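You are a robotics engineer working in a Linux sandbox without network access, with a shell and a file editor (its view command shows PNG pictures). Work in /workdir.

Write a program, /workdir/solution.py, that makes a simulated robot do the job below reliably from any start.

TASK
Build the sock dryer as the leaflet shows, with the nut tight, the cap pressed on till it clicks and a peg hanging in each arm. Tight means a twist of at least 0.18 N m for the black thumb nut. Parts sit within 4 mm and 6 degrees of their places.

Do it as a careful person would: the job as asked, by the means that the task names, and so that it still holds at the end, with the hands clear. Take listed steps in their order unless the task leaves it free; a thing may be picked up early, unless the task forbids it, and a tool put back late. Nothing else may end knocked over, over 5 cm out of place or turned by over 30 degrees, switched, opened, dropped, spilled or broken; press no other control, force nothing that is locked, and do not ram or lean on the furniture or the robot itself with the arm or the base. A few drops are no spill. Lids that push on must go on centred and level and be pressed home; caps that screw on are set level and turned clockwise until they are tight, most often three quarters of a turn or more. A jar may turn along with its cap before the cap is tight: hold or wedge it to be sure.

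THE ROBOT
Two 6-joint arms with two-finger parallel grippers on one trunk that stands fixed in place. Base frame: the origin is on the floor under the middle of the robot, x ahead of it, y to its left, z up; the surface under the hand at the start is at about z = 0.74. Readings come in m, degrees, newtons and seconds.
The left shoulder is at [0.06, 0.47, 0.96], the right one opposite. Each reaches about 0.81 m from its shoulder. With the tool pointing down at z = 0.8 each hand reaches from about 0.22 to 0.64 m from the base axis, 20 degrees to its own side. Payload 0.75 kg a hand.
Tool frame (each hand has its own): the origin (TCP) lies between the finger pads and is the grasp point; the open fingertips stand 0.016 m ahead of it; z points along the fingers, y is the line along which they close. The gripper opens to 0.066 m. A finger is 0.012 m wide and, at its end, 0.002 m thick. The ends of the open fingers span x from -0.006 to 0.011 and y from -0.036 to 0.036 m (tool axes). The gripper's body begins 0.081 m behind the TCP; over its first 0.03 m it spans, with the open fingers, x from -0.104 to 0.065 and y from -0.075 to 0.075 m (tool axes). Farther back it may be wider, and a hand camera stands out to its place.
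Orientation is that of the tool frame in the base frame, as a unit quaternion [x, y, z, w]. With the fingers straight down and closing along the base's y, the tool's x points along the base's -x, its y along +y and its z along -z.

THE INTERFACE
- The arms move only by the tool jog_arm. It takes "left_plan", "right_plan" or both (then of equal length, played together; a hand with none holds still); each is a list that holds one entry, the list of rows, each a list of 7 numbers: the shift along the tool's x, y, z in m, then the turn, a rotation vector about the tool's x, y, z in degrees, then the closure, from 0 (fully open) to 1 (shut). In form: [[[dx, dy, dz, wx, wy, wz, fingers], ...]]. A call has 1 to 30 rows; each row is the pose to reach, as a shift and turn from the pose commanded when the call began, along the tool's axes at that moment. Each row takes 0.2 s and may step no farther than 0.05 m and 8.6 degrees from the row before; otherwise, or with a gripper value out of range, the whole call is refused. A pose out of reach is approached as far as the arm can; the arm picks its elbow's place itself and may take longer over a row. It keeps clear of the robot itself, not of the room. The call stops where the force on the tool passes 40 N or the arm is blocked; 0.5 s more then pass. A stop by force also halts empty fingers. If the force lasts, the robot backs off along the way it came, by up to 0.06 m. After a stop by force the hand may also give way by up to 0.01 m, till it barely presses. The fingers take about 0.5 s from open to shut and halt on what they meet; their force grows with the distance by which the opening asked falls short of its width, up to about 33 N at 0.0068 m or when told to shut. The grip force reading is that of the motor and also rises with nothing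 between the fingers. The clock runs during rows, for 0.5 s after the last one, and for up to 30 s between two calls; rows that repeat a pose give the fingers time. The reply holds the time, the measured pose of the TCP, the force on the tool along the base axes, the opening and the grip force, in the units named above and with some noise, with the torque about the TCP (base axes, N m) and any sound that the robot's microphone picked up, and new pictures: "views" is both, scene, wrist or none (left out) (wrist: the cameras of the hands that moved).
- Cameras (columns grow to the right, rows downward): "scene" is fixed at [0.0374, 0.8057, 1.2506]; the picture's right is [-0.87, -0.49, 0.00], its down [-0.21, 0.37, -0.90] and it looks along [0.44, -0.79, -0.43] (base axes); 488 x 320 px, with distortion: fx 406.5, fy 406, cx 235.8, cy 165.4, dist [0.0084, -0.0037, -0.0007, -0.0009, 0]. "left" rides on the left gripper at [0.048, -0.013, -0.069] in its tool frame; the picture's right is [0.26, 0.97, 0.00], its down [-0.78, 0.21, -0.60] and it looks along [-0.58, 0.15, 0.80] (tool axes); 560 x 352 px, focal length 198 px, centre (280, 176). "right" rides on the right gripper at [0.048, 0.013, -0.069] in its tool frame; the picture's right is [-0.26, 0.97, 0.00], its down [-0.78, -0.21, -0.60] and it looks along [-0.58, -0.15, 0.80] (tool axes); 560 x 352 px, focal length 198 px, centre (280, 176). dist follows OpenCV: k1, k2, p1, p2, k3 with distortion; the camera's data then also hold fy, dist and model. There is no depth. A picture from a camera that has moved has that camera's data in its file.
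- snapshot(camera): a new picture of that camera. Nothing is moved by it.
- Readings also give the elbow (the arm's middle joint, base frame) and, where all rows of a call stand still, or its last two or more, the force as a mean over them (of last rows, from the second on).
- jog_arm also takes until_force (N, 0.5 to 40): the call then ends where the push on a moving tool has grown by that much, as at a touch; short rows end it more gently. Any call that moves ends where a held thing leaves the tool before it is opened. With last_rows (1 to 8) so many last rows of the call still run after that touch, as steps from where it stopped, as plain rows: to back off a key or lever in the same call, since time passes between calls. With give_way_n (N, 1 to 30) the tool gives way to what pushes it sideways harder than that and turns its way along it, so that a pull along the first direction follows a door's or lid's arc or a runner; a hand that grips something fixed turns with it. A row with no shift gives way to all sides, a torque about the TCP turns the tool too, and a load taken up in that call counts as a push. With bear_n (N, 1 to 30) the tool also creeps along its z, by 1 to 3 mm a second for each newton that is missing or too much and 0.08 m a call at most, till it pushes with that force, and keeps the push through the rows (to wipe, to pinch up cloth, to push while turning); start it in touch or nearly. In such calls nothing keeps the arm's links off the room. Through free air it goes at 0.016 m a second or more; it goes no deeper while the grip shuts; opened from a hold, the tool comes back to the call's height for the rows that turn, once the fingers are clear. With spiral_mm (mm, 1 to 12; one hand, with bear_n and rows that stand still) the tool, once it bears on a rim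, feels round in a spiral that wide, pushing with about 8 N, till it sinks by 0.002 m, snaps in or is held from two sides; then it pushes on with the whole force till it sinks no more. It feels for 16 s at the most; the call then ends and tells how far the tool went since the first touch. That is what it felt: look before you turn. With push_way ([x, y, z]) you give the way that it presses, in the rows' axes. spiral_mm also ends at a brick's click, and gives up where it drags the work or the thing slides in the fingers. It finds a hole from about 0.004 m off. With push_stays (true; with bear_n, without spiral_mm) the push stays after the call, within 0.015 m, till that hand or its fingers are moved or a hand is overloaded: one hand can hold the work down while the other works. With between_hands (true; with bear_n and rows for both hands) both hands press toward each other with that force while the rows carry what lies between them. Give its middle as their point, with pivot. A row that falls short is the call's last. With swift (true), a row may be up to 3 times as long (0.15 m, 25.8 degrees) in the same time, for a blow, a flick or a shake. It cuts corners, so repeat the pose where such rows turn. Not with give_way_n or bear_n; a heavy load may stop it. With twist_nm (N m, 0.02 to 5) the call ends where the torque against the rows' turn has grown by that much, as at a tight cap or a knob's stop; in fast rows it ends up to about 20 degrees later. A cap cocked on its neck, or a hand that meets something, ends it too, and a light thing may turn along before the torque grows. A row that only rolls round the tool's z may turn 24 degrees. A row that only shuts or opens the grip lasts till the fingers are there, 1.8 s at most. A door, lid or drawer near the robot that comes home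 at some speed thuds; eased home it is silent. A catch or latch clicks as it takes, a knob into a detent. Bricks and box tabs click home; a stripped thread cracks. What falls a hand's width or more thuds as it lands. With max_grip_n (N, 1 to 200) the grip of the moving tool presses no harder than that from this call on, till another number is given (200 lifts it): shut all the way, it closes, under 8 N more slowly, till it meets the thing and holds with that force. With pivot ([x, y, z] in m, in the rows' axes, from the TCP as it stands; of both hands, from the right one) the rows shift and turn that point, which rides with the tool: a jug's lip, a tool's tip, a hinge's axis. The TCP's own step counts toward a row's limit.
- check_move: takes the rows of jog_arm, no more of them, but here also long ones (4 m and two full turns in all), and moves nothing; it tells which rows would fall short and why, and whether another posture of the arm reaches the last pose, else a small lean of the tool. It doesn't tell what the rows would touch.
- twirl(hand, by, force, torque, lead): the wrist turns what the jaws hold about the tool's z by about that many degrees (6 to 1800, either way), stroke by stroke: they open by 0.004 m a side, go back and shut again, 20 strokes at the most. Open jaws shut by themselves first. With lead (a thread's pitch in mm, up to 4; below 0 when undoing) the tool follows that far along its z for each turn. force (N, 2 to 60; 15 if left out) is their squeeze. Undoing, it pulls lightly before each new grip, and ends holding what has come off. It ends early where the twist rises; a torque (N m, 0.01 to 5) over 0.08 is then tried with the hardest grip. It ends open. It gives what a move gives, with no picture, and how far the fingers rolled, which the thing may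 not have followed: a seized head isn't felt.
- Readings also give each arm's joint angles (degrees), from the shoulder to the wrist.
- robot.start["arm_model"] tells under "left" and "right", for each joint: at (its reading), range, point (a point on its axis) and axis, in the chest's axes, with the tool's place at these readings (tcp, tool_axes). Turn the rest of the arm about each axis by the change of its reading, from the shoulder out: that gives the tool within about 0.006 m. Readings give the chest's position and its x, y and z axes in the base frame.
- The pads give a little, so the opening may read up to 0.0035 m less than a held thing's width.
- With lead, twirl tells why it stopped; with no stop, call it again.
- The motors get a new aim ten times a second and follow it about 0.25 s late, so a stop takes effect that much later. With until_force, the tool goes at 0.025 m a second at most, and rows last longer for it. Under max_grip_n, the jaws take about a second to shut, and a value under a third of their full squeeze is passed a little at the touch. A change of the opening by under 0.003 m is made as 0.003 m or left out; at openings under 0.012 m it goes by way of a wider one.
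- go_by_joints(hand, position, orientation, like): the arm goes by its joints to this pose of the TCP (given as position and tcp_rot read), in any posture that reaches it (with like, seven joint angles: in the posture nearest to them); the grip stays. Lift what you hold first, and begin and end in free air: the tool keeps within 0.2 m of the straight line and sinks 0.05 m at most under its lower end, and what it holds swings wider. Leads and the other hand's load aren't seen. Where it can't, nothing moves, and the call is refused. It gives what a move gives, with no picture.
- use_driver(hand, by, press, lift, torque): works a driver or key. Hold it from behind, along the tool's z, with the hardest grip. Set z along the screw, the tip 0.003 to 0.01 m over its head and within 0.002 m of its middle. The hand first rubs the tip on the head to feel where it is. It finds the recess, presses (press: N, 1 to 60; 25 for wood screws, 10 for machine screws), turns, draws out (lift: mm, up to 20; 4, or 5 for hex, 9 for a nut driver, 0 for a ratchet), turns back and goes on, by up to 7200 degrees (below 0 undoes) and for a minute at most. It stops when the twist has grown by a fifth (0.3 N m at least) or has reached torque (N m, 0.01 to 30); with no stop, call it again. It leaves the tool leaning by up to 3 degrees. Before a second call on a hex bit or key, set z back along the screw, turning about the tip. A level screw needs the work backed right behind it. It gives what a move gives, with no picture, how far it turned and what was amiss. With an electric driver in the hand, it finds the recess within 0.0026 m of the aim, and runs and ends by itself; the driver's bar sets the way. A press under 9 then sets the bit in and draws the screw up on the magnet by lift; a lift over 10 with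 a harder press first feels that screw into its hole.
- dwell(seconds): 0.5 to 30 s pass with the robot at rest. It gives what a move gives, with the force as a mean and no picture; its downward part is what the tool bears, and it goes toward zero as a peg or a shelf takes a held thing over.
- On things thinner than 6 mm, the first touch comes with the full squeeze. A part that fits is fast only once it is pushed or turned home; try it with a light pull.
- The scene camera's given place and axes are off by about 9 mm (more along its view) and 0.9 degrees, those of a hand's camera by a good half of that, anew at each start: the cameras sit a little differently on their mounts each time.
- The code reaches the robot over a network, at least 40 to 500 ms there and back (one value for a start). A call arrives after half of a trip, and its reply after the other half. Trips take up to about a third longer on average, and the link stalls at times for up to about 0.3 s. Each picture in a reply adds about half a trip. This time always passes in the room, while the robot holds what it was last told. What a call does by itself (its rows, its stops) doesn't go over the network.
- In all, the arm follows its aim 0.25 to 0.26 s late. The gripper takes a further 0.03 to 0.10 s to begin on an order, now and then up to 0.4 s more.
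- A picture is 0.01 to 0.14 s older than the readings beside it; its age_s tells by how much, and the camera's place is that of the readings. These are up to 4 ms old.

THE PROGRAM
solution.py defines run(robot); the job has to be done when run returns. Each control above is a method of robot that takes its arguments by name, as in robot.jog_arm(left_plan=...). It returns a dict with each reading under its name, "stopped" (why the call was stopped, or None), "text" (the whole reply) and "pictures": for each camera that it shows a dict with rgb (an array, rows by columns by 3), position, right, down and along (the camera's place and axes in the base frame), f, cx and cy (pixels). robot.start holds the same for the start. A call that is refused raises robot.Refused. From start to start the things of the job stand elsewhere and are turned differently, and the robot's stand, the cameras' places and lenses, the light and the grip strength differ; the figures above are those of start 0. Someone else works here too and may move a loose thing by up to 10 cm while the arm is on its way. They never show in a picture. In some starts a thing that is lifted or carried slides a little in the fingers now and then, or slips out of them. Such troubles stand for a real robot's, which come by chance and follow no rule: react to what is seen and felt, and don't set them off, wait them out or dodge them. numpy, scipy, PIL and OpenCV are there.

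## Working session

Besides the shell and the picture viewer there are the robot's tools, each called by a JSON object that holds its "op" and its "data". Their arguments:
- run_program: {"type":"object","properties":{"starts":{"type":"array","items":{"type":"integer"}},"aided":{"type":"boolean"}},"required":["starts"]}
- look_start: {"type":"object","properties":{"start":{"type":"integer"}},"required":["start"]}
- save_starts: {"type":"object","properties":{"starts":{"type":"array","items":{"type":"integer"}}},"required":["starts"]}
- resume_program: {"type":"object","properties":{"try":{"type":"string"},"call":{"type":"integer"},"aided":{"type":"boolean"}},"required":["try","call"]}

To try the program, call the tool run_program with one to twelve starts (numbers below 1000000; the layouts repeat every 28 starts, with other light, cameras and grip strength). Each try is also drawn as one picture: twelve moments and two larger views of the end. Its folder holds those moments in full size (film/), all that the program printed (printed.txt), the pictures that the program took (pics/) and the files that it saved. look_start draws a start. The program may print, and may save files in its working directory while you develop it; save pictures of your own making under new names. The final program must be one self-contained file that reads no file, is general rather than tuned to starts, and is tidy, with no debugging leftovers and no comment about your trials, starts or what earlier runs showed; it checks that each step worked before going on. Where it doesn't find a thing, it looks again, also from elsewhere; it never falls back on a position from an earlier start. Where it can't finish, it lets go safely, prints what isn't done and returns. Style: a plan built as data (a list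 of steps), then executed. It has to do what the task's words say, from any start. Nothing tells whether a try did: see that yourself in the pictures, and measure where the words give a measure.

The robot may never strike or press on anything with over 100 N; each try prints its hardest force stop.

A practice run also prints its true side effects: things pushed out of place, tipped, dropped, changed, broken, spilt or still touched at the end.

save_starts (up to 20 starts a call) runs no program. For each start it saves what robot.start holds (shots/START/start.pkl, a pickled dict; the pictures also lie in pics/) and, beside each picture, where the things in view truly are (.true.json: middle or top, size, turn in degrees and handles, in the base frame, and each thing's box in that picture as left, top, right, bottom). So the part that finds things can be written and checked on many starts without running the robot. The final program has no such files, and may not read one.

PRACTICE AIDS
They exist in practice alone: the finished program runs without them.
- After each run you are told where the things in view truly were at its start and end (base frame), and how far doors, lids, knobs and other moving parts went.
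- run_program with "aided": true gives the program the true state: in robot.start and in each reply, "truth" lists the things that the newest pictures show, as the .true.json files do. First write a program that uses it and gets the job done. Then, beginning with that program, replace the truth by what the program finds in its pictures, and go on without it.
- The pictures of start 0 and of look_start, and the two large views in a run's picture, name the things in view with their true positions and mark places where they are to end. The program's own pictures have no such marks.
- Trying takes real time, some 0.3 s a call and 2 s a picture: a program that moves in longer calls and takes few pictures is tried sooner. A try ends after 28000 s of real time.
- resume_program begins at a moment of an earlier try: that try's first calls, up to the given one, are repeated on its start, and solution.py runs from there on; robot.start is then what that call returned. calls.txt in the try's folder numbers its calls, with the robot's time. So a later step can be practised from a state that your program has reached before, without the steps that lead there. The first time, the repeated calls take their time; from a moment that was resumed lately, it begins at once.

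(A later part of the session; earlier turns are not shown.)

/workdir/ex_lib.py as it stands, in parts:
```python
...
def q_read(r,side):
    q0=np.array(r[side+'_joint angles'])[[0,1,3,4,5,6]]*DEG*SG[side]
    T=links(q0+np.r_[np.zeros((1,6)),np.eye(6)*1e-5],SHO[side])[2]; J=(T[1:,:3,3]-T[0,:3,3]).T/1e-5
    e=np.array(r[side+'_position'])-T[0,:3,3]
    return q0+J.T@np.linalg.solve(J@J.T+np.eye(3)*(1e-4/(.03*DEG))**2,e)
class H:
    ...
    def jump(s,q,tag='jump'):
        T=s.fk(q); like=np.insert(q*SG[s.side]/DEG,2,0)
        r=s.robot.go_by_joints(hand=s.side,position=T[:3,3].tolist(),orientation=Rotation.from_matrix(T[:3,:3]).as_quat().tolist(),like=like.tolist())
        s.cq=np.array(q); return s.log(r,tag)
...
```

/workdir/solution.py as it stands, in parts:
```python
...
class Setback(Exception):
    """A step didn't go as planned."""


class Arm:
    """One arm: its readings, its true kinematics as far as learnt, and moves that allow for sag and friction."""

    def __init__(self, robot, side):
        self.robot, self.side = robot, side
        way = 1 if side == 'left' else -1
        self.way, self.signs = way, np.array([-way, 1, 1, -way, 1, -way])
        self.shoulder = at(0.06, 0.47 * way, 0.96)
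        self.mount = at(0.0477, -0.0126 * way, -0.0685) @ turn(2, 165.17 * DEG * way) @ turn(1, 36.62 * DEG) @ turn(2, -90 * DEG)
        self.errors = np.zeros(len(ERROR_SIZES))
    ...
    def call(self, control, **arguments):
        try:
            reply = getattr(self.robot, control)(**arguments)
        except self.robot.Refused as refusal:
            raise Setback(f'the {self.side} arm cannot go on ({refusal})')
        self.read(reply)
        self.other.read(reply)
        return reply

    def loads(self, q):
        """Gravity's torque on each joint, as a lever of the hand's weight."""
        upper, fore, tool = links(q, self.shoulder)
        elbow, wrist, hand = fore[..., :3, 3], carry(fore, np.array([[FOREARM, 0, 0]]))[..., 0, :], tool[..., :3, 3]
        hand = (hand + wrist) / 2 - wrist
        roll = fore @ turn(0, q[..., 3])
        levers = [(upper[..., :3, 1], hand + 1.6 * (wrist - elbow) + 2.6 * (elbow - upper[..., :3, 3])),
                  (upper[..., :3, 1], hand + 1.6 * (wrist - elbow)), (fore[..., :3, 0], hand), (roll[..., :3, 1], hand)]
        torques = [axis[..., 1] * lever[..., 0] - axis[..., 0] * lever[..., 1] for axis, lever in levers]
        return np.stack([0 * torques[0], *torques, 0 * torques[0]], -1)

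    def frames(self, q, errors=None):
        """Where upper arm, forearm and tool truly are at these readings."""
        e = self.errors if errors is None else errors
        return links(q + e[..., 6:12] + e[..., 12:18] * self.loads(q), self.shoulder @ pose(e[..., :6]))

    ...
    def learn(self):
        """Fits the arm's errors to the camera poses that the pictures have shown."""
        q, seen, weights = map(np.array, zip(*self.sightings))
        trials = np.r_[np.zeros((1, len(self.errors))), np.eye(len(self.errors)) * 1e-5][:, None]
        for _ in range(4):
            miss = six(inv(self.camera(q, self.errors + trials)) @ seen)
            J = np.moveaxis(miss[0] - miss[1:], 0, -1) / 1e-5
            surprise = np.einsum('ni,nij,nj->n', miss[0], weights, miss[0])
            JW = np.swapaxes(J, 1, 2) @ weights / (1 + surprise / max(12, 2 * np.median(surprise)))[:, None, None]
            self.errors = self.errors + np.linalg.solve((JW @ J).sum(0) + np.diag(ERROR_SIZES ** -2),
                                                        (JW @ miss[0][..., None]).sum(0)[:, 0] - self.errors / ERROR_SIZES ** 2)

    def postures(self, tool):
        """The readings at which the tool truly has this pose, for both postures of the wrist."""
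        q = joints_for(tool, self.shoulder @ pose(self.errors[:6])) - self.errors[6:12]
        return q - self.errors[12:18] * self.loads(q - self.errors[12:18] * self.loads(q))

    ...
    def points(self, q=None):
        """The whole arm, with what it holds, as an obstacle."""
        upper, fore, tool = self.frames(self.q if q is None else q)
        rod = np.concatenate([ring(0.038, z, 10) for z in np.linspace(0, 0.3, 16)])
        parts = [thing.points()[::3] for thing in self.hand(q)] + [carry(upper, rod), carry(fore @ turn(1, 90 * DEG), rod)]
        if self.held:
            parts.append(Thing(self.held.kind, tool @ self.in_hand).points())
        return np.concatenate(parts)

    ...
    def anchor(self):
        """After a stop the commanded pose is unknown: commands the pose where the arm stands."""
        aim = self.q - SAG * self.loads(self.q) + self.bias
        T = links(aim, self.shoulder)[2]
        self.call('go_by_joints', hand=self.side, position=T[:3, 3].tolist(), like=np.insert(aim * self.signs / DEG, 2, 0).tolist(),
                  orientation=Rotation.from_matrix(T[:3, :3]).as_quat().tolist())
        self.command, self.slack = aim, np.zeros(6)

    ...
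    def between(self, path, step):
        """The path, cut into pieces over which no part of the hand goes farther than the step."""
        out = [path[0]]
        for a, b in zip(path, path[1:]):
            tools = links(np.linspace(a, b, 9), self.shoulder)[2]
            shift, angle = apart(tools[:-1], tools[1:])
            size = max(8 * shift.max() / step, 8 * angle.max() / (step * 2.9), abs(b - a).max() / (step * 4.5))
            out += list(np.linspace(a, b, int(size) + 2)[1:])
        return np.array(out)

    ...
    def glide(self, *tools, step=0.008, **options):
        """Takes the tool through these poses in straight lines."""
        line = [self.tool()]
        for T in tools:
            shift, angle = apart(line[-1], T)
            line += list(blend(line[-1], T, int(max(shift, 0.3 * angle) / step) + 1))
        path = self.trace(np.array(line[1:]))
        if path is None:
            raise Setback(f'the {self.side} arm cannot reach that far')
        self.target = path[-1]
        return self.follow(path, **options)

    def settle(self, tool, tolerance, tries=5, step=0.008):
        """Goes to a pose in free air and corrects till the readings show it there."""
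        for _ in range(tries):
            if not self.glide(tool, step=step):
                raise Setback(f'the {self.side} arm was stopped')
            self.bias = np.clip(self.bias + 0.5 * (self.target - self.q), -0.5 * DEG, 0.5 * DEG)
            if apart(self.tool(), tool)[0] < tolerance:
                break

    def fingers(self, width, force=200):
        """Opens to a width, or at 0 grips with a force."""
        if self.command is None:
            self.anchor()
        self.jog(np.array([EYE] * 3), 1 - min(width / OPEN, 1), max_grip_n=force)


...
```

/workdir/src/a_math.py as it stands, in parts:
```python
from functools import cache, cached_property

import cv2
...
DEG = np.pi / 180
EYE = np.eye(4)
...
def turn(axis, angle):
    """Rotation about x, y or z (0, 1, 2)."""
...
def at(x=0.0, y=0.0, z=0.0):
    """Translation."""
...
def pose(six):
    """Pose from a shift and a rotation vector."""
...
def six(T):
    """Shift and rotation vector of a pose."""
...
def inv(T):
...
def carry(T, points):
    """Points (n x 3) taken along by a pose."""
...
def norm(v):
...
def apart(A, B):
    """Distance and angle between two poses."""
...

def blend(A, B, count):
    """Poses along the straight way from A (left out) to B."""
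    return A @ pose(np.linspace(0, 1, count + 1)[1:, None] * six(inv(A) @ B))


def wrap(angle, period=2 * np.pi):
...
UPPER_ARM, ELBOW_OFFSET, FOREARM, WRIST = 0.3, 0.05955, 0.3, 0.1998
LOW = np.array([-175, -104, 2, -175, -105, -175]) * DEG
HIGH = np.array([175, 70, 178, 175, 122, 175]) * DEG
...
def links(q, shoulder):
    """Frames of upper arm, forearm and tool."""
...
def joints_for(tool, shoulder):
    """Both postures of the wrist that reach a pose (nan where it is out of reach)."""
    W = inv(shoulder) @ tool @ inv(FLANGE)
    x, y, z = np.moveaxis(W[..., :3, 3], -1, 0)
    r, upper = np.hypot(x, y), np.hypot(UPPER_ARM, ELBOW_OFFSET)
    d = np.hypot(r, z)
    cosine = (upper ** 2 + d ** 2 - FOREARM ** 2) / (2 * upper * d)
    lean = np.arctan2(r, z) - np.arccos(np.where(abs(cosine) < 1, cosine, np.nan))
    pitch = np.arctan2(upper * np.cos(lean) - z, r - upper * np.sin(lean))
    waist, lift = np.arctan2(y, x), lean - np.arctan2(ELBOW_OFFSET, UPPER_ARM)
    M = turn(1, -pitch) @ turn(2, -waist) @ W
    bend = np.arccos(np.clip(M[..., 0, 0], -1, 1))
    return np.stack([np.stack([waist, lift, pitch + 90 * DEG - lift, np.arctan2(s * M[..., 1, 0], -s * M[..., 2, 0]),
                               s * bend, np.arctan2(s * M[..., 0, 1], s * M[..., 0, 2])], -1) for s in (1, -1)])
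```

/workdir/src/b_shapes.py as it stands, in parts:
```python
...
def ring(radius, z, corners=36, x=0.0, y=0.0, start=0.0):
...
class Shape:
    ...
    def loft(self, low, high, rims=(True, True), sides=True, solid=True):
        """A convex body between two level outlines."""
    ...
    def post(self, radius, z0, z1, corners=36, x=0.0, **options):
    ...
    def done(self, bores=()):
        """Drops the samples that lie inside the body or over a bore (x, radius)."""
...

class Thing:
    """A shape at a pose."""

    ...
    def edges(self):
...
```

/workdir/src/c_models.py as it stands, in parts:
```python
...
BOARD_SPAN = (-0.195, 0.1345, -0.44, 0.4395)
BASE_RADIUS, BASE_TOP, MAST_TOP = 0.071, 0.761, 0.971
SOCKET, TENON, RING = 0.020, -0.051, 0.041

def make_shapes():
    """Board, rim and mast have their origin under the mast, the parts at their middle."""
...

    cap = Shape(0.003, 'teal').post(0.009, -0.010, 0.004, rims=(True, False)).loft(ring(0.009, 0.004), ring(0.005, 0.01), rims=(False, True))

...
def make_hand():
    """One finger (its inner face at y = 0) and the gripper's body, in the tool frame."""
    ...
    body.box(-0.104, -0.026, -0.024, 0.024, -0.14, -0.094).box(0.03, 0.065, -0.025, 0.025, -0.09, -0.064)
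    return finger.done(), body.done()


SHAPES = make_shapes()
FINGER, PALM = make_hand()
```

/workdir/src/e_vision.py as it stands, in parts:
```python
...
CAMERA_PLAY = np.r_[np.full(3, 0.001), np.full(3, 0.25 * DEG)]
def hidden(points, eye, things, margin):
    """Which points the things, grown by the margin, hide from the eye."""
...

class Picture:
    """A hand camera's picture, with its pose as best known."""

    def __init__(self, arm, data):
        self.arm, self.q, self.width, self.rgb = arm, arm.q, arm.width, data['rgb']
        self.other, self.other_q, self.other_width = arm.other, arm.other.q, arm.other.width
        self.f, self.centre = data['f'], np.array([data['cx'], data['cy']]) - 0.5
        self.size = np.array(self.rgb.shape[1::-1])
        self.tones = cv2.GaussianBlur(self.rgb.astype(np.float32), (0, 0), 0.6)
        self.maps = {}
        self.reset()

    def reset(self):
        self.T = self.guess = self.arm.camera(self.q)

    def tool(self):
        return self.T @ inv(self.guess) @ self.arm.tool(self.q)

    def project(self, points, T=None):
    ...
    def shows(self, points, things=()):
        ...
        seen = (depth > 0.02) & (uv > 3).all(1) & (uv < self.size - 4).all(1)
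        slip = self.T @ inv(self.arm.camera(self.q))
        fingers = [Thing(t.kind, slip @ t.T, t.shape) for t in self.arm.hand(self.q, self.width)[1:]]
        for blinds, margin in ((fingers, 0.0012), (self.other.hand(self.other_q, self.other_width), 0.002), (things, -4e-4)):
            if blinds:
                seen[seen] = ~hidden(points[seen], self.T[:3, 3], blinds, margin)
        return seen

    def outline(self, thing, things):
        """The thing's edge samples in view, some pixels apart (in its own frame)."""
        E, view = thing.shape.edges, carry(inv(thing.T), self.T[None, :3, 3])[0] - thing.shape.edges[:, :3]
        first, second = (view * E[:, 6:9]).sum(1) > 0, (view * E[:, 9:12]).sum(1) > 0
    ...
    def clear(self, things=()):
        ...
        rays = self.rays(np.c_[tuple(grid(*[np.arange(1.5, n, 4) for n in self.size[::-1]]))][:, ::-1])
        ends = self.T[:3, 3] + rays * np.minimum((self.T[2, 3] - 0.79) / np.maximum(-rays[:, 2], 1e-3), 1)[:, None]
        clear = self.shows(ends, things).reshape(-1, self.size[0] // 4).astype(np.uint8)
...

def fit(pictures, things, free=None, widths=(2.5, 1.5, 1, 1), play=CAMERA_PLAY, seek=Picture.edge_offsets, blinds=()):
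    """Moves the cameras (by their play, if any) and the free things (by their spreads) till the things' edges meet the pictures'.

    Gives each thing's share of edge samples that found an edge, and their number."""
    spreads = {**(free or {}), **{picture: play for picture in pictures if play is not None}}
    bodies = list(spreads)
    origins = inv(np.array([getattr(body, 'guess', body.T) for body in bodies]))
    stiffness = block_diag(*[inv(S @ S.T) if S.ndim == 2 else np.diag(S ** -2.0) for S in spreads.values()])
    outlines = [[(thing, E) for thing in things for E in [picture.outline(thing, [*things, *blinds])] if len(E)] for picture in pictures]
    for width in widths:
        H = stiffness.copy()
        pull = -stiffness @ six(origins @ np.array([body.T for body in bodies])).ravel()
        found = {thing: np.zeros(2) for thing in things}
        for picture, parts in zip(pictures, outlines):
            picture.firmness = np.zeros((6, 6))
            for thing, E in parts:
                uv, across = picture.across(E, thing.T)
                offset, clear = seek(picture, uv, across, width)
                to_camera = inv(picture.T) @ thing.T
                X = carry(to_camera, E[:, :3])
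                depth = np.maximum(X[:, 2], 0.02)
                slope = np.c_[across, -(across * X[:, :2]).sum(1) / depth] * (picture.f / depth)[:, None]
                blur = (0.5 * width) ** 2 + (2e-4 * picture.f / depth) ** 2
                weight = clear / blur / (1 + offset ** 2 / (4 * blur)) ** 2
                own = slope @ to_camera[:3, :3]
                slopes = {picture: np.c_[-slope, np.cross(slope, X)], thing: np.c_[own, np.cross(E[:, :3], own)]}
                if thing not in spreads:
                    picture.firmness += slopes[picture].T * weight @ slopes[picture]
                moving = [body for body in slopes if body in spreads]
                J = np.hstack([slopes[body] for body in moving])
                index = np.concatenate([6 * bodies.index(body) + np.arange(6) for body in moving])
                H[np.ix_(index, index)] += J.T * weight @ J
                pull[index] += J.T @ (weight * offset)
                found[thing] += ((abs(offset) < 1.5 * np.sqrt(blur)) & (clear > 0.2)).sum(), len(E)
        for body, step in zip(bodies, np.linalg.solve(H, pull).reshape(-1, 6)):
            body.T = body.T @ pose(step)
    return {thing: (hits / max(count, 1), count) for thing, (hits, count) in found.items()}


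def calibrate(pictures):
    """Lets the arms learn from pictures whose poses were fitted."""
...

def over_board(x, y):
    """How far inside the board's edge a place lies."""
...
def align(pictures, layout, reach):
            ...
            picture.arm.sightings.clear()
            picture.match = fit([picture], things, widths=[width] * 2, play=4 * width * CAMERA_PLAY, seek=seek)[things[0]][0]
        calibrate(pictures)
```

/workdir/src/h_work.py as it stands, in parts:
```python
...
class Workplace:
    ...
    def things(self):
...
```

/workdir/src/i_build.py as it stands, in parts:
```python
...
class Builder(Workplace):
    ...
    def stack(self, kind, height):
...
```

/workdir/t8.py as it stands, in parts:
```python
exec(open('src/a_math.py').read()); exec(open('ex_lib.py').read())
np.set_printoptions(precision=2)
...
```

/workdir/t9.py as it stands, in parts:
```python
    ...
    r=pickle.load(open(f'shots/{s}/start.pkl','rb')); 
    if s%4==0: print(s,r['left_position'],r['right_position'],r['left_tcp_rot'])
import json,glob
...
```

View /workdir/v/a.png

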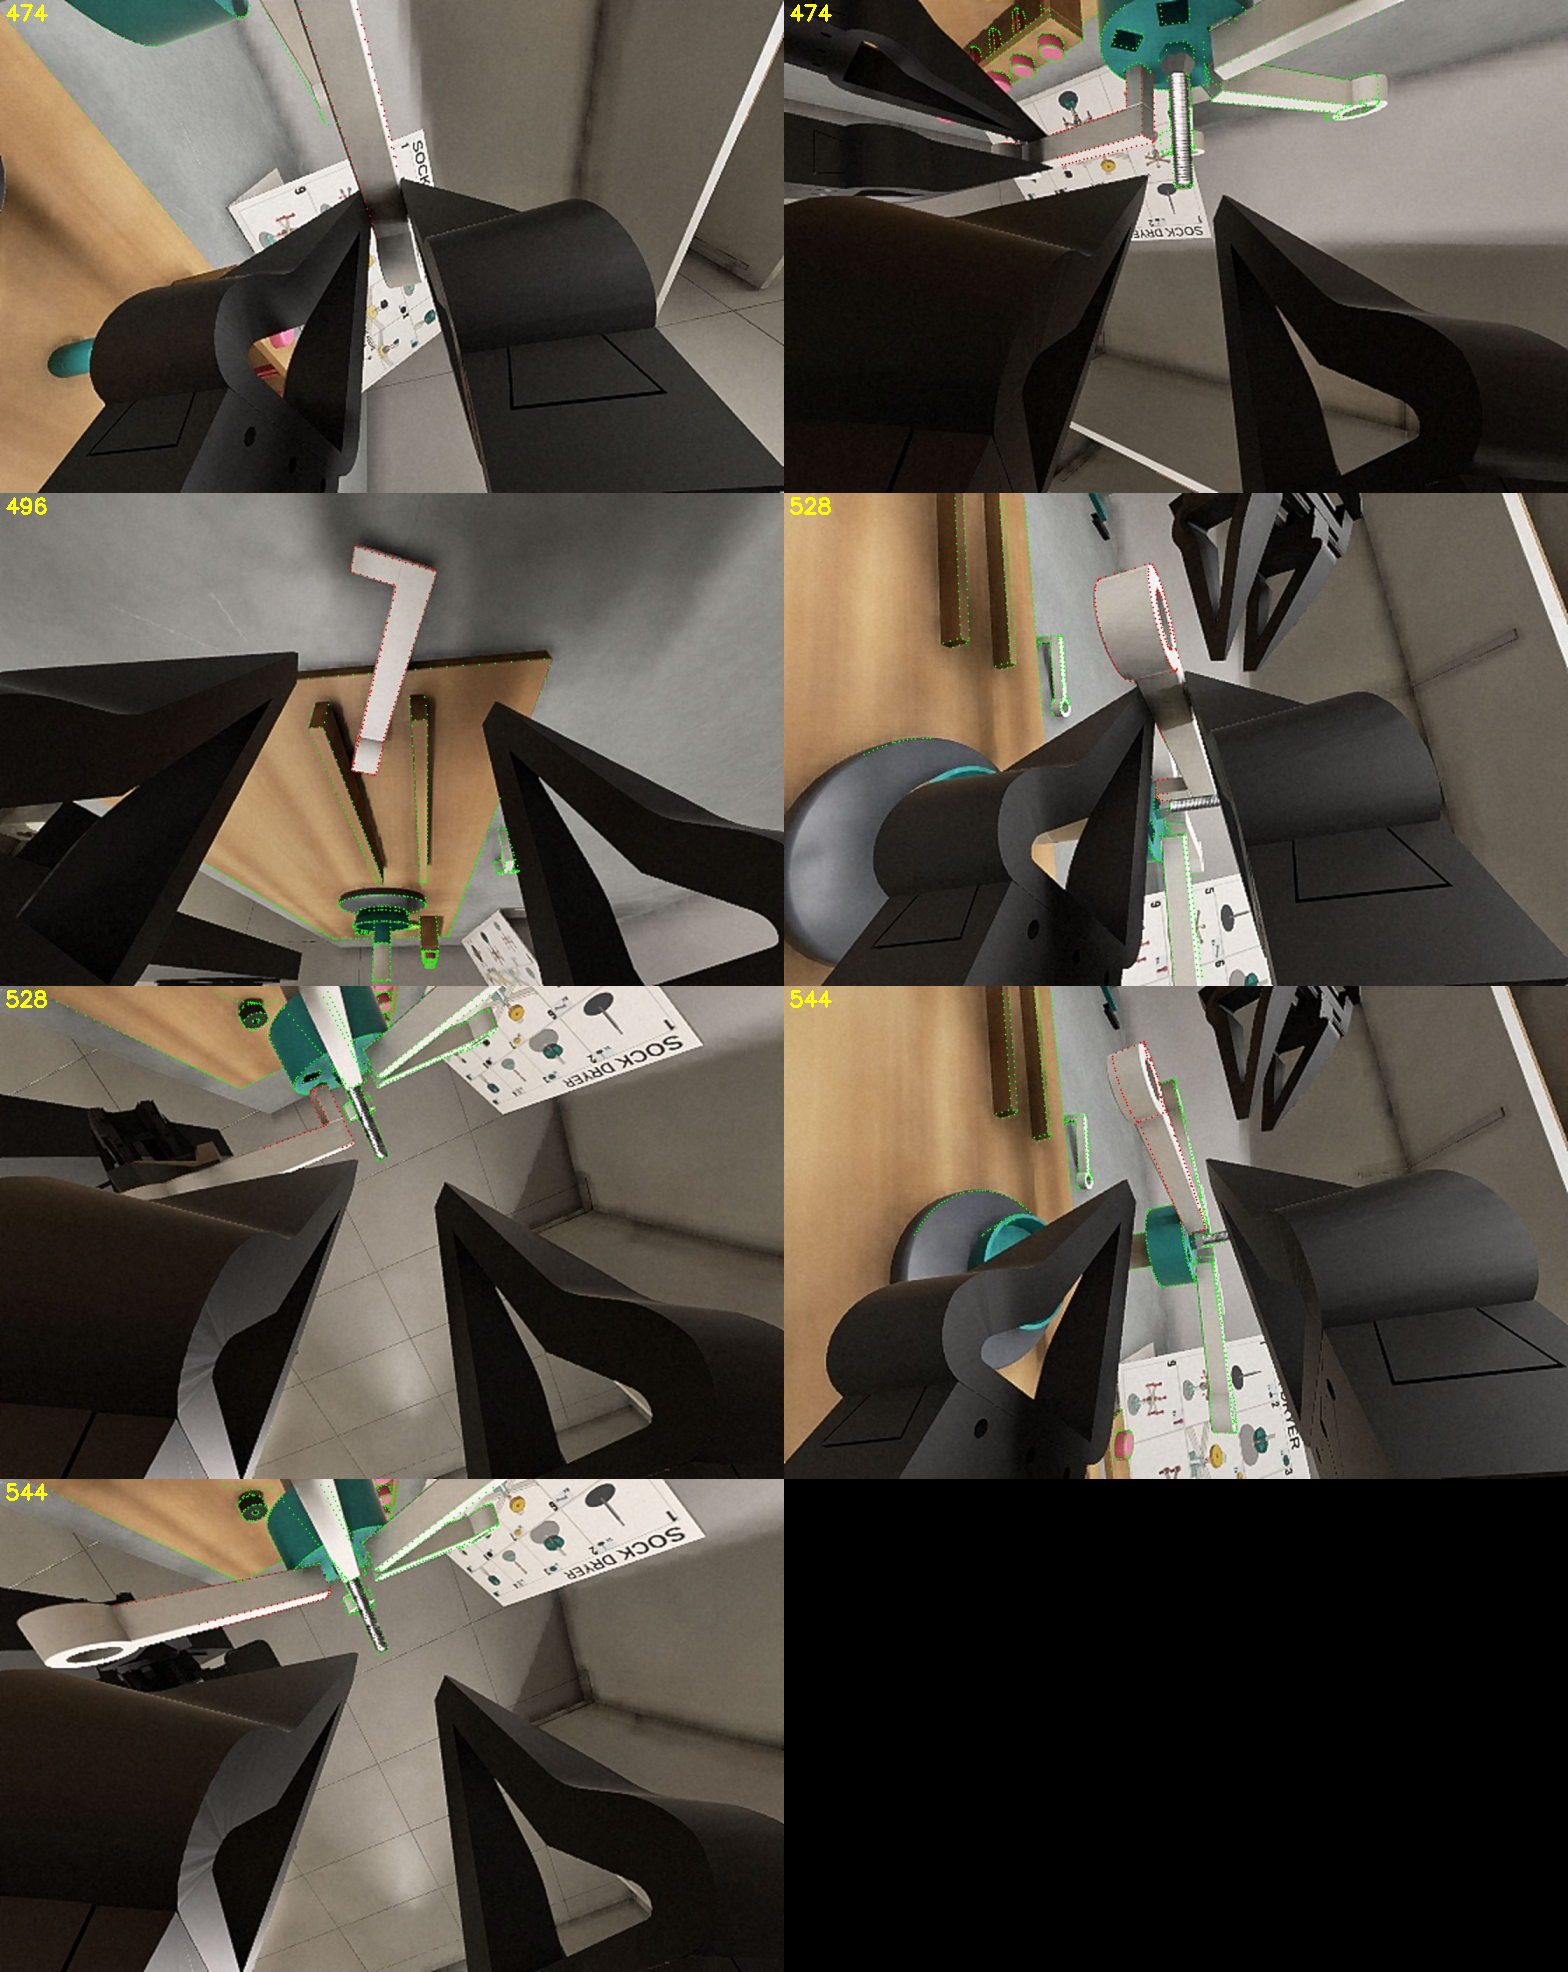

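```bash
cd /workdir && mkdir -p old/src1 && cp src/*.py dev.py old/src1/ && python3 - <<'E'
import re
def sub(f,a,b):
    s=open(f).read(); assert s.count(a)==1,(f,a,s.count(a)); open(f,'w').write(s.replace(a,b))

sub('src/a_math.py','from functools import cache, cached_property\n','from collections import namedtuple\nfrom functools import cache, cached_property\n')
sub('src/a_math.py','''def blend(A, B, count):''','''def about(points, T):
    """The motion T, made about some points in place of the origin."""
    shift = at(*np.moveaxis(points, -1, 0))
    return shift @ T @ inv(shift)


def blend(A, B, count):''')

s=open('src/b_shapes.py').read()
i=s.index('class Thing:')
s=s[:i]+'''class Body:
    """Something with a pose T. It may ride on a base, and it may have a home pose from which it strays little."""
    base = home = None

    def __init__(self, local, base=None):
        self.local, self.base = local, base

    @property
    def T(self):
        return self.base.T @ self.local if self.base else self.local

    @property
    def place(self):
        return self.T[:3, 3]

    def ride(self, base):
        self.local, self.base = inv(base.T) @ self.T if base else self.T, base
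        return self

    def chain(self):
        return [self] + (self.base.chain() if self.base else [])


class Thing(Body):
    """A body with a shape."""

    def __init__(self, kind, local, base=None):
        super().__init__(local, base)
        self.kind, self.shape, self.rating = kind, SHAPES[kind], 0

    def skin(self):
        return np.c_[carry(self.T, self.shape.skin[:, :3]), self.shape.skin[:, 3:] @ self.T[:3, :3].T]

    def points(self):
        return carry(self.T, np.r_[self.shape.skin[:, :3], self.shape.corners])

    def solids(self):
        return self.shape.solids @ inv(self.T)

    def balls(self):
        return np.c_[carry(self.T, self.shape.balls[:, :3]), self.shape.balls[:, 3]]
'''
open('src/b_shapes.py','w').write(s)

sub('src/c_models.py','BASE_RADIUS, BASE_TOP, MAST_TOP = 0.071, 0.761, 0.971','BASE_RADIUS, BASE_TOP, HEXAGON_TOP, MAST_TOP = 0.071, 0.761, 0.926, 0.971')
sub('src/c_models.py','def make_shapes():','def make_parts():')
sub('src/c_models.py',"post(0.009, -0.010, 0.004, rims=(True, False)).loft(ring(0.009, 0.004), ring(0.005, 0.01), rims=(False, True))","post(0.0085, -0.010, 0.004, rims=(True, False)).loft(ring(0.0085, 0.004), ring(0.005, 0.01), rims=(False, True))")
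sub('src/c_models.py','''    return finger.done(), body.done()


SHAPES = make_shapes()
FINGER, PALM = make_hand()
''','''    return dict(finger=finger.done(), palm=body.done())


def hand_at(tool, width):
    """Body and fingers of a gripper."""
    return [Thing('palm', tool)] + [Thing('finger', tool @ side @ at(0, width / 2)) for side in (EYE, np.diag([1.0, -1, 1, 1]))]


SHAPES = make_parts() | make_hand()
FINGER, PALM = SHAPES['finger'], SHAPES['palm']
OPEN, PAD = 0.066, np.array([0.005, 0, 0.011])
''')
E
cat > src/d_arm.py <<'E'


# ---------------------------------------------------------------- arms

SAG = np.array([0, 1.16, 1.03, 3, 1, 0]) * DEG
FRICTION = np.array([0.12, 0.275, 0.34, 0.15, 0.15, 0.15]) * DEG
FRICTION_PER_LOAD = np.array([0, 0.5, 0, 0, 1, 0]) * DEG
STIFFNESS = np.array([73, 260, 245, 41, 120, 10])
# How far an arm may be from its drawing: base pose, joint zeros, bending under load, camera mount.
ERROR_SIZES = np.r_[0.04, 0.04, 0.004, np.array([0.3, 0.3, 5, 0.6, 0.5, 0.5, 3.5, 2, 3, 0.1, 0.3, 0.5, 0.5, 0.8, 0.1]) * DEG,
                    0.0035, 0.0035, 0.007, np.full(3, 0.35 * DEG)]
GRIP_FORCE = 30


class Setback(Exception):
    """A step didn't go as planned."""


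def nudges(count):
    return np.r_[np.zeros((1, count)), np.eye(count) * 1e-5]


class Arm(Body):
    """One arm: its readings, its true kinematics as far as learnt, and moves that allow for sag and friction."""

    def __init__(self, robot, side):
        self.robot, self.side, self.way = robot, side, 1 if side == 'left' else -1
        self.signs = np.array([-self.way, 1, 1, -self.way, 1, -self.way])
        self.shoulder = at(0.06, 0.47 * self.way, 0.96)
        self.mount = at(0.0477, -0.0126 * self.way, -0.0685) @ turn(2, 165.17 * DEG * self.way) @ turn(1, 36.62 * DEG) @ turn(2, -90 * DEG)
        self.errors, self.drift, self.sightings = np.zeros(len(ERROR_SIZES)), EYE, []
        self.other = self.held = self.lost = self.command = self.way_out = None
        self.closure, self.slack, self.bias, self.sounds = 0.0, np.zeros(6), np.zeros(6), ''
        self.read(robot.start)

    @property
    def local(self):
        return self.tool(self.q)

    def slopes(self, q, point=np.zeros(3)):
        """Where a point of the tool is by the drawing, and how each joint moves it."""
        places = (links(q[..., None, :] + nudges(6), self.shoulder)[2] @ [*point, 1])[..., :3]
        return places[..., 0, :], (places[..., 1:, :] - places[..., :1, :]) / 1e-5

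    def read(self, reply):
        """Takes the joint angles from a reply, sharpened by its reading of the tool's place."""
        q = np.delete(reply[self.side + '_joint angles'], 2) * DEG * self.signs
        place, J = self.slopes(q)
        self.q = q + J @ np.linalg.solve(J.T @ J + np.eye(3) * 0.03, reply[self.side + '_position'] - place)
        self.width, self.torque = reply[self.side + '_width'], reply[self.side + '_torque']

    def call(self, control, **arguments):
        try:
            reply = getattr(self.robot, control)(**arguments)
        except self.robot.Refused as refusal:
            self.command = None
            raise Setback(f'the {self.side} arm cannot go on ({refusal})')
        self.sounds += ' '.join(str(reply[key]) for key in reply if 'sound' in key)
        if reply['stopped'] or any('out of reach' in key for key in reply):
            self.command = None
        for arm in (self, self.other):
            arm.read(reply)
        for arm in (self, self.other):
            if arm.held and arm.width < max(0.3 * arm.grip - 0.002, 0.002):
                arm.lost, arm.held, arm.command, self.command = arm.held.ride(None), None, None, None
                raise Setback(f'the {arm.lost.kind} slipped out of the {arm.side} hand')
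        return reply

    def loads(self, q):
        """Gravity's torque on each joint, as a lever of the hand's weight."""
        upper, fore, tool = links(q, self.shoulder)
        elbow, wrist, hand = fore[..., :3, 3], carry(fore, np.array([[FOREARM, 0, 0]]))[..., 0, :], tool[..., :3, 3]
        hand = (hand + wrist) / 2 - wrist
        roll = fore @ turn(0, q[..., 3])
        levers = [(upper[..., :3, 1], hand + 1.6 * (wrist - elbow) + 2.6 * (elbow - upper[..., :3, 3])),
                  (upper[..., :3, 1], hand + 1.6 * (wrist - elbow)), (fore[..., :3, 0], hand), (roll[..., :3, 1], hand)]
        torques = [axis[..., 1] * lever[..., 0] - axis[..., 0] * lever[..., 1] for axis, lever in levers]
        return np.stack([0 * torques[0], *torques, 0 * torques[0]], -1)

    def frames(self, q, errors=None):
        """Where upper arm, forearm and tool truly are at these readings."""
        e = self.errors if errors is None else errors
        return links(q + e[..., 6:12] + e[..., 12:18] * self.loads(q), self.drift @ self.shoulder @ pose(e[..., :6]))

    def tool(self, q):
        return self.frames(q)[2]

    def camera(self, q, errors=None):
        e = self.errors if errors is None else errors
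        return self.frames(q, e)[2] @ self.mount @ pose(e[..., 18:])

    def learn(self):
        """Fits the arm's errors to the camera poses that the pictures have shown."""
        q, seen, weights = map(np.array, zip(*self.sightings))
        self.drift = EYE
        for _ in range(4):
            miss = six(inv(self.camera(q, self.errors + nudges(len(self.errors))[:, None])) @ seen)
            J = np.moveaxis(miss[0] - miss[1:], 0, -1) / 1e-5
            surprise = np.einsum('ni,nij,nj->n', miss[0], weights, miss[0])
            JW = np.swapaxes(J, 1, 2) @ weights / (1 + surprise / max(12, 2 * np.median(surprise)))[:, None, None]
            self.errors = self.errors + np.linalg.solve((JW @ J).sum(0) + np.diag(ERROR_SIZES ** -2),
                                                        (JW @ miss[0][..., None]).sum(0)[:, 0] - self.errors / ERROR_SIZES ** 2)

    def postures(self, tool):
        """The readings at which the tool truly has this pose, for both postures of the wrist."""
        q = joints_for(tool, self.drift @ self.shoulder @ pose(self.errors[:6])) - self.errors[6:12]
        return q - self.errors[12:18] * self.loads(q - self.errors[12:18] * self.loads(q))

    def points(self, q, width=None):
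        """The whole arm, with what it holds, as an obstacle."""
        upper, fore, tool = self.frames(q)
        rod = np.concatenate([ring(0.038, z, 10) for z in np.linspace(0, 0.3, 16)])
        hand = [thing.points()[::3] for thing in hand_at(tool, width or self.width)]
        load = [Thing(self.held.kind, tool @ self.held.local).points()] if self.held else []
        return np.concatenate([*hand, *load, carry(upper, rod), carry(fore @ turn(1, 90 * DEG), rod)])

    def between(self, path, step):
        """The path, cut into pieces over which no part of the hand goes farther than the step."""
        out = [path[0]]
        for a, b in zip(path, path[1:]):
            tools = links(np.linspace(a, b, 9), self.shoulder)[2]
            shift, angle = apart(tools[:-1], tools[1:])
            size = max(8 * shift.max() / step, 8 * angle.max() / (step * 2.9), abs(b - a).max() / (step * 4.5))
            out += list(np.linspace(a, b, int(size) + 2)[1:])
        return np.array(out)

    def trace(self, tools, q):
        """The postures that lead on from q along a row of tool poses, or None where the arm can't follow them smoothly."""
        path = [q]
        for both in np.swapaxes(self.postures(np.array(tools)), 0, 1):
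            path.append(min(path[-1] + wrap(both - path[-1]), key=lambda q: abs(q - path[-1]).sum()))
        path = np.array(path)
        return path[1:] if ((path[1:] > LOW) & (path[1:] < HIGH)).all() and abs(np.diff(path, axis=0)).max() < 25 * DEG else None

    def line(self, q, tools, step=0.008):
        """The postures that lead on from q through some tool poses in straight lines."""
        line = [self.tool(q)]
        for T in tools:
            shift, angle = apart(line[-1], T)
            line += list(blend(line[-1], T, int(max(shift, 0.3 * angle) / step) + 1))
        path = self.trace(line[1:], q)
        if path is None:
            raise Setback(f'the {self.side} arm cannot reach that far')
        return path

    def anchor(self):
        """After a stop the commanded pose is unknown: commands the pose where the arm stands."""
        if self.command is None:
            aim = self.q - SAG * self.loads(self.q) + self.bias
            T = links(aim, self.shoulder)[2]
            self.call('go_by_joints', hand=self.side, position=T[:3, 3].tolist(), like=np.insert(aim * self.signs / DEG, 2, 0).tolist(),
                      orientation=Rotation.from_matrix(T[:3, :3]).as_quat().tolist())
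            self.command, self.slack = aim, np.zeros(6)

    def play(self, aims, step=0.045, **options):
        """Commands a row of postures. Tells whether all of them ran."""
        self.anchor()
        aims = self.between([self.command, *aims], step)[1:]
        for i in range(0, len(aims), 30):
            part, start = aims[i:i + 30], links(self.command, self.shoulder)[2]
            rows = np.c_[six(inv(start) @ links(part, self.shoulder)[2]) / [1, 1, 1, DEG, DEG, DEG], np.full(len(part), self.closure)]
            self.command = part[-1]
            self.call('jog_arm', **{self.side + '_plan': [rows.tolist()]}, **options)
            if self.command is None:
                return False
        return True

    def follow(self, path, step=0.035, **options):
        """Makes the soft joints follow straight pieces between postures. Tells whether they were not stopped."""
        self.anchor()
        path, aims = self.between([self.q, *path], step), []
        for before, q, load in zip(path, path[1:], self.loads(path[1:])):
            self.slack = np.clip(self.slack + (q - before) / (0.08 * DEG), -1, 1)
            aims.append(q - SAG * load + (FRICTION + FRICTION_PER_LOAD * abs(load)) * self.slack + self.bias)
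        return self.play([*aims, aims[-1]], **options)

    def go(self, path):
        if not self.follow(path):
            raise Setback(f'the {self.side} arm was stopped')

    def glide(self, *tools, step=0.008):
        self.go(self.line(self.q, tools, step))

    def settle(self, tool, tolerance, tries=3):
        """Goes to a pose in free air and corrects till the readings show it there."""
        for _ in range(tries):
            path = self.line(self.q, [tool])
            self.go(path)
            self.bias = np.clip(self.bias + 0.5 * (path[-1] - self.q), -0.5 * DEG, 0.5 * DEG)
            if norm((self.place - tool[:3, 3]) * [1, 1, 0.5]) < tolerance:
                break

    def push(self, tools, point, forces, step=0.006):
        """Aims at these poses, and so much beyond them that a point of the tool pushes with these forces."""
        path = np.array([self.line(self.q, [tool], 0.02)[-1] for tool in tools])
        give = (self.slopes(path, point)[1] @ np.array(forces, float)[..., None])[..., 0] / STIFFNESS
        return self.play(path - SAG * self.loads(path) + self.bias + give, step)

    def fingers(self, width, force=200):
        """Opens to a width, or at 0 grips with a force."""
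        self.anchor()
        self.closure = 1 - min(width / OPEN, 1)
        self.play([self.command], max_grip_n=force)

    def take(self, part, aim, grasp, width):
        """Grips a part, having aimed the tool at a pose. Tells whether it is between the fingers."""
        miss = pose(six(about(-PAD, inv(self.T) @ aim)) * [1, 0, 1, 0, 1, 0])
        self.fingers(0, GRIP_FORCE)
        self.call('dwell', seconds=0.5)
        if max(width - 0.007, 0.003) < self.width < width + 0.003:
            self.held, self.grip = part, width
            part.base, part.local, part.home = self, about(PAD, miss) @ inv(grasp), None
        return self.held is part

    def release(self, width):
        part, self.held = self.held.ride(None), None
        self.fingers(width)
        return part
E
python3 - <<'E'
def sub(f,a,b):
    s=open(f).read(); assert s.count(a)==1,(f,a,s.count(a)); open(f,'w').write(s.replace(a,b))
f='/workdir/src/e_vision.py'
sub(f,'''class Picture:
    """A hand camera's picture, with its pose as best known."""

    def __init__(self, arm, data):
        self.arm, self.q, self.width, self.rgb = arm, arm.q, arm.width, data['rgb']
        self.other, self.other_q, self.other_width = arm.other, arm.other.q, arm.other.width
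        self.f, self.centre = data['f'], np.array([data['cx'], data['cy']]) - 0.5
        self.size = np.array(self.rgb.shape[1::-1])
        self.tones = cv2.GaussianBlur(self.rgb.astype(np.float32), (0, 0), 0.6)
        self.maps = {}
        self.reset()

    def reset(self):
        self.T = self.guess = self.arm.camera(self.q)

    def tool(self):
        return self.T @ inv(self.guess) @ self.arm.tool(self.q)
''','''class Picture(Body):
    """A hand camera's picture, with its pose as best known."""

    def __init__(self, arm, data):
        self.arm, self.q, self.width = arm, arm.q, arm.width
        self.other_q, self.other_width = arm.other.q, arm.other.width
        self.f, self.centre = data['f'], np.array([data['cx'], data['cy']]) - 0.5
        self.size = np.array(data['rgb'].shape[1::-1])
        self.tones = cv2.GaussianBlur(data['rgb'].astype(np.float32), (0, 0), 0.6)
        self.maps = {}
        self.reset()

    def reset(self):
        """Puts the camera and the grippers where the arms' readings say."""
        self.local = self.home = self.arm.camera(self.q)
        self.fingers = [finger.ride(self) for finger in hand_at(self.arm.tool(self.q), self.width)[1:]]
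        self.other_hand = hand_at(self.arm.other.tool(self.other_q), self.other_width)
''')
sub(f,'''        slip = self.T @ inv(self.arm.camera(self.q))
        fingers = [Thing(t.kind, slip @ t.T, t.shape) for t in self.arm.hand(self.q, self.width)[1:]]
        for blinds, margin in ((fingers, 0.0012), (self.other.hand(self.other_q, self.other_width), 0.002), (things, -4e-4)):
            if blinds:
                seen[seen] = ~hidden(points[seen], self.T[:3, 3], blinds, margin)
''','''        for blinds, margin in ((self.fingers, 0.0012), (self.other_hand, 0.002), (things, -4e-4)):
            if blinds and seen.any():
                seen[seen] = ~hidden(points[seen], self.place, blinds, margin)
''')
sub(f,"carry(inv(thing.T), self.T[None, :3, 3])[0] - thing.shape.edges[:, :3]","carry(inv(thing.T), self.place[None]) - thing.shape.edges[:, :3]")
sub(f,"ends = self.T[:3, 3] + rays * np.minimum((self.T[2, 3] - 0.79)","ends = self.place + rays * np.minimum((self.place[2] - 0.79)")
s=open(f).read(); i=s.index('def fit('); j=s.index('def over_board')
s=s[:i]+'''def fit(pictures, things, free=None, widths=(2.5, 1.5, 1, 1), play=CAMERA_PLAY, seek=Picture.edge_offsets, blinds=()):
    """Moves the cameras (by their play, if any) and the free things (by their spreads) till the things' edges meet the pictures'.

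    Gives each thing's share of edge samples that found an edge, and their number."""
    spreads = {**(free or {}), **{picture: play for picture in pictures if play is not None}}
    slots = {body: np.arange(6 * i, 6 * i + 6) for i, body in enumerate(spreads)}
    homes = inv(np.array([body.local if body.home is None else body.home for body in spreads]))
    stiffness = block_diag(*[inv(S @ S.T) if S.ndim == 2 else np.diag(S ** -2.0) for S in spreads.values()])
    outlines = [[(thing, E) for thing in things for E in [picture.outline(thing, [*things, *blinds])] if len(E)] for picture in pictures]
    for width in widths:
        H, pull = stiffness.copy(), -stiffness @ six(homes @ np.array([body.local for body in spreads])).ravel()
        found = {thing: np.zeros(2) for thing in things}
        for picture, parts in zip(pictures, outlines):
            picture.firmness = np.zeros((6, 6))
            for thing, E in parts:
                uv, across = picture.across(E, thing.T)
                offset, clear = seek(picture, uv, across, width)
                X = carry(inv(picture.T) @ thing.T, E[:, :3])
                depth = np.maximum(X[:, 2], 0.02)
                slope = np.c_[across, -(across * X[:, :2]).sum(1) / depth] * (picture.f / depth)[:, None]
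                blur = (0.5 * width) ** 2 + (2e-4 * picture.f / depth) ** 2
                weight = clear / blur / (1 + offset ** 2 / (4 * blur)) ** 2
                found[thing] += ((abs(offset) < 1.5 * np.sqrt(blur)) & (clear > 0.2)).sum(), len(E)
                signs = {body: (body in thing.chain()) - (body is picture) for body in (picture, *thing.chain()) if body in spreads}
                if signs:
                    frames = [inv(body.T) @ picture.T for body in signs]
                    J = np.hstack([sign * np.c_[slope @ T[:3, :3].T, np.cross(carry(T, X), slope @ T[:3, :3].T)]
                                   for sign, T in zip(signs.values(), frames)])
                    index = np.concatenate([slots[body] for body in signs])
                    H[np.ix_(index, index)] += J.T * weight @ J
                    pull[index] += J.T @ (weight * offset)
                    if list(signs) == [picture]:
                        picture.firmness += J.T * weight @ J
        for body, step in zip(spreads, np.linalg.solve(H, pull).reshape(-1, 6)):
            body.local = body.local @ pose(step)
    return {thing: (hits / max(count, 1), count) for thing, (hits, count) in found.items()}


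def calibrate(pictures):
    """Lets the arms learn from pictures whose poses were fitted."""
    for picture in pictures:
        weight = picture.firmness @ inv(np.eye(6) + (0.5 * CAMERA_PLAY[:, None]) ** 2 * picture.firmness)
        picture.arm.sightings.append((picture.q, picture.T, weight))
    for arm in {picture.arm for picture in pictures}:
        arm.learn()


'''+s[j:]
s=s.replace("picture.match = fit([picture], things, widths=[width] * 2, play=4 * width * CAMERA_PLAY, seek=seek)[things[0]][0]","fit([picture], things, widths=[width] * 2, play=4 * width * CAMERA_PLAY, seek=seek)")
open(f,'w').write(s)
E
python3 tab.py | grep -A3 '==' | grep -E '==|peg' | cut -c1-110 | paste - - | awk '{print $2, $(NF-7),$(NF-6),$(NF-4),$(NF-3)}' | tr '\n' ';'
```

```text
0 560, 3) [0.0001, 0.0001,;2 chest [-0.0, 0.9599] [0.06;4 chest [0.0002, 0.9601] [0.06;6 chest [-0.0, 0.9599] [0.06;8 chest [-0.0, 0.9602] [0.06;10 chest [0.0001, 0.9599] [0.06;12 chest [0.0001, 0.9601] [0.06;14 chest [-0.0002, 0.9598] [0.06;16 3) chest 0.0001, 0.9599];18 chest [0.0001, 0.9601] [0.06;20 chest [-0.0001, 0.9599] [0.06;22 chest [-0.0, 0.9598] [0.06;24 3) chest -0.0001, 0.9599];26 chest [-0.0, 0.9599] [0.06;28 chest [0.0001, 0.96] [0.06;
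```

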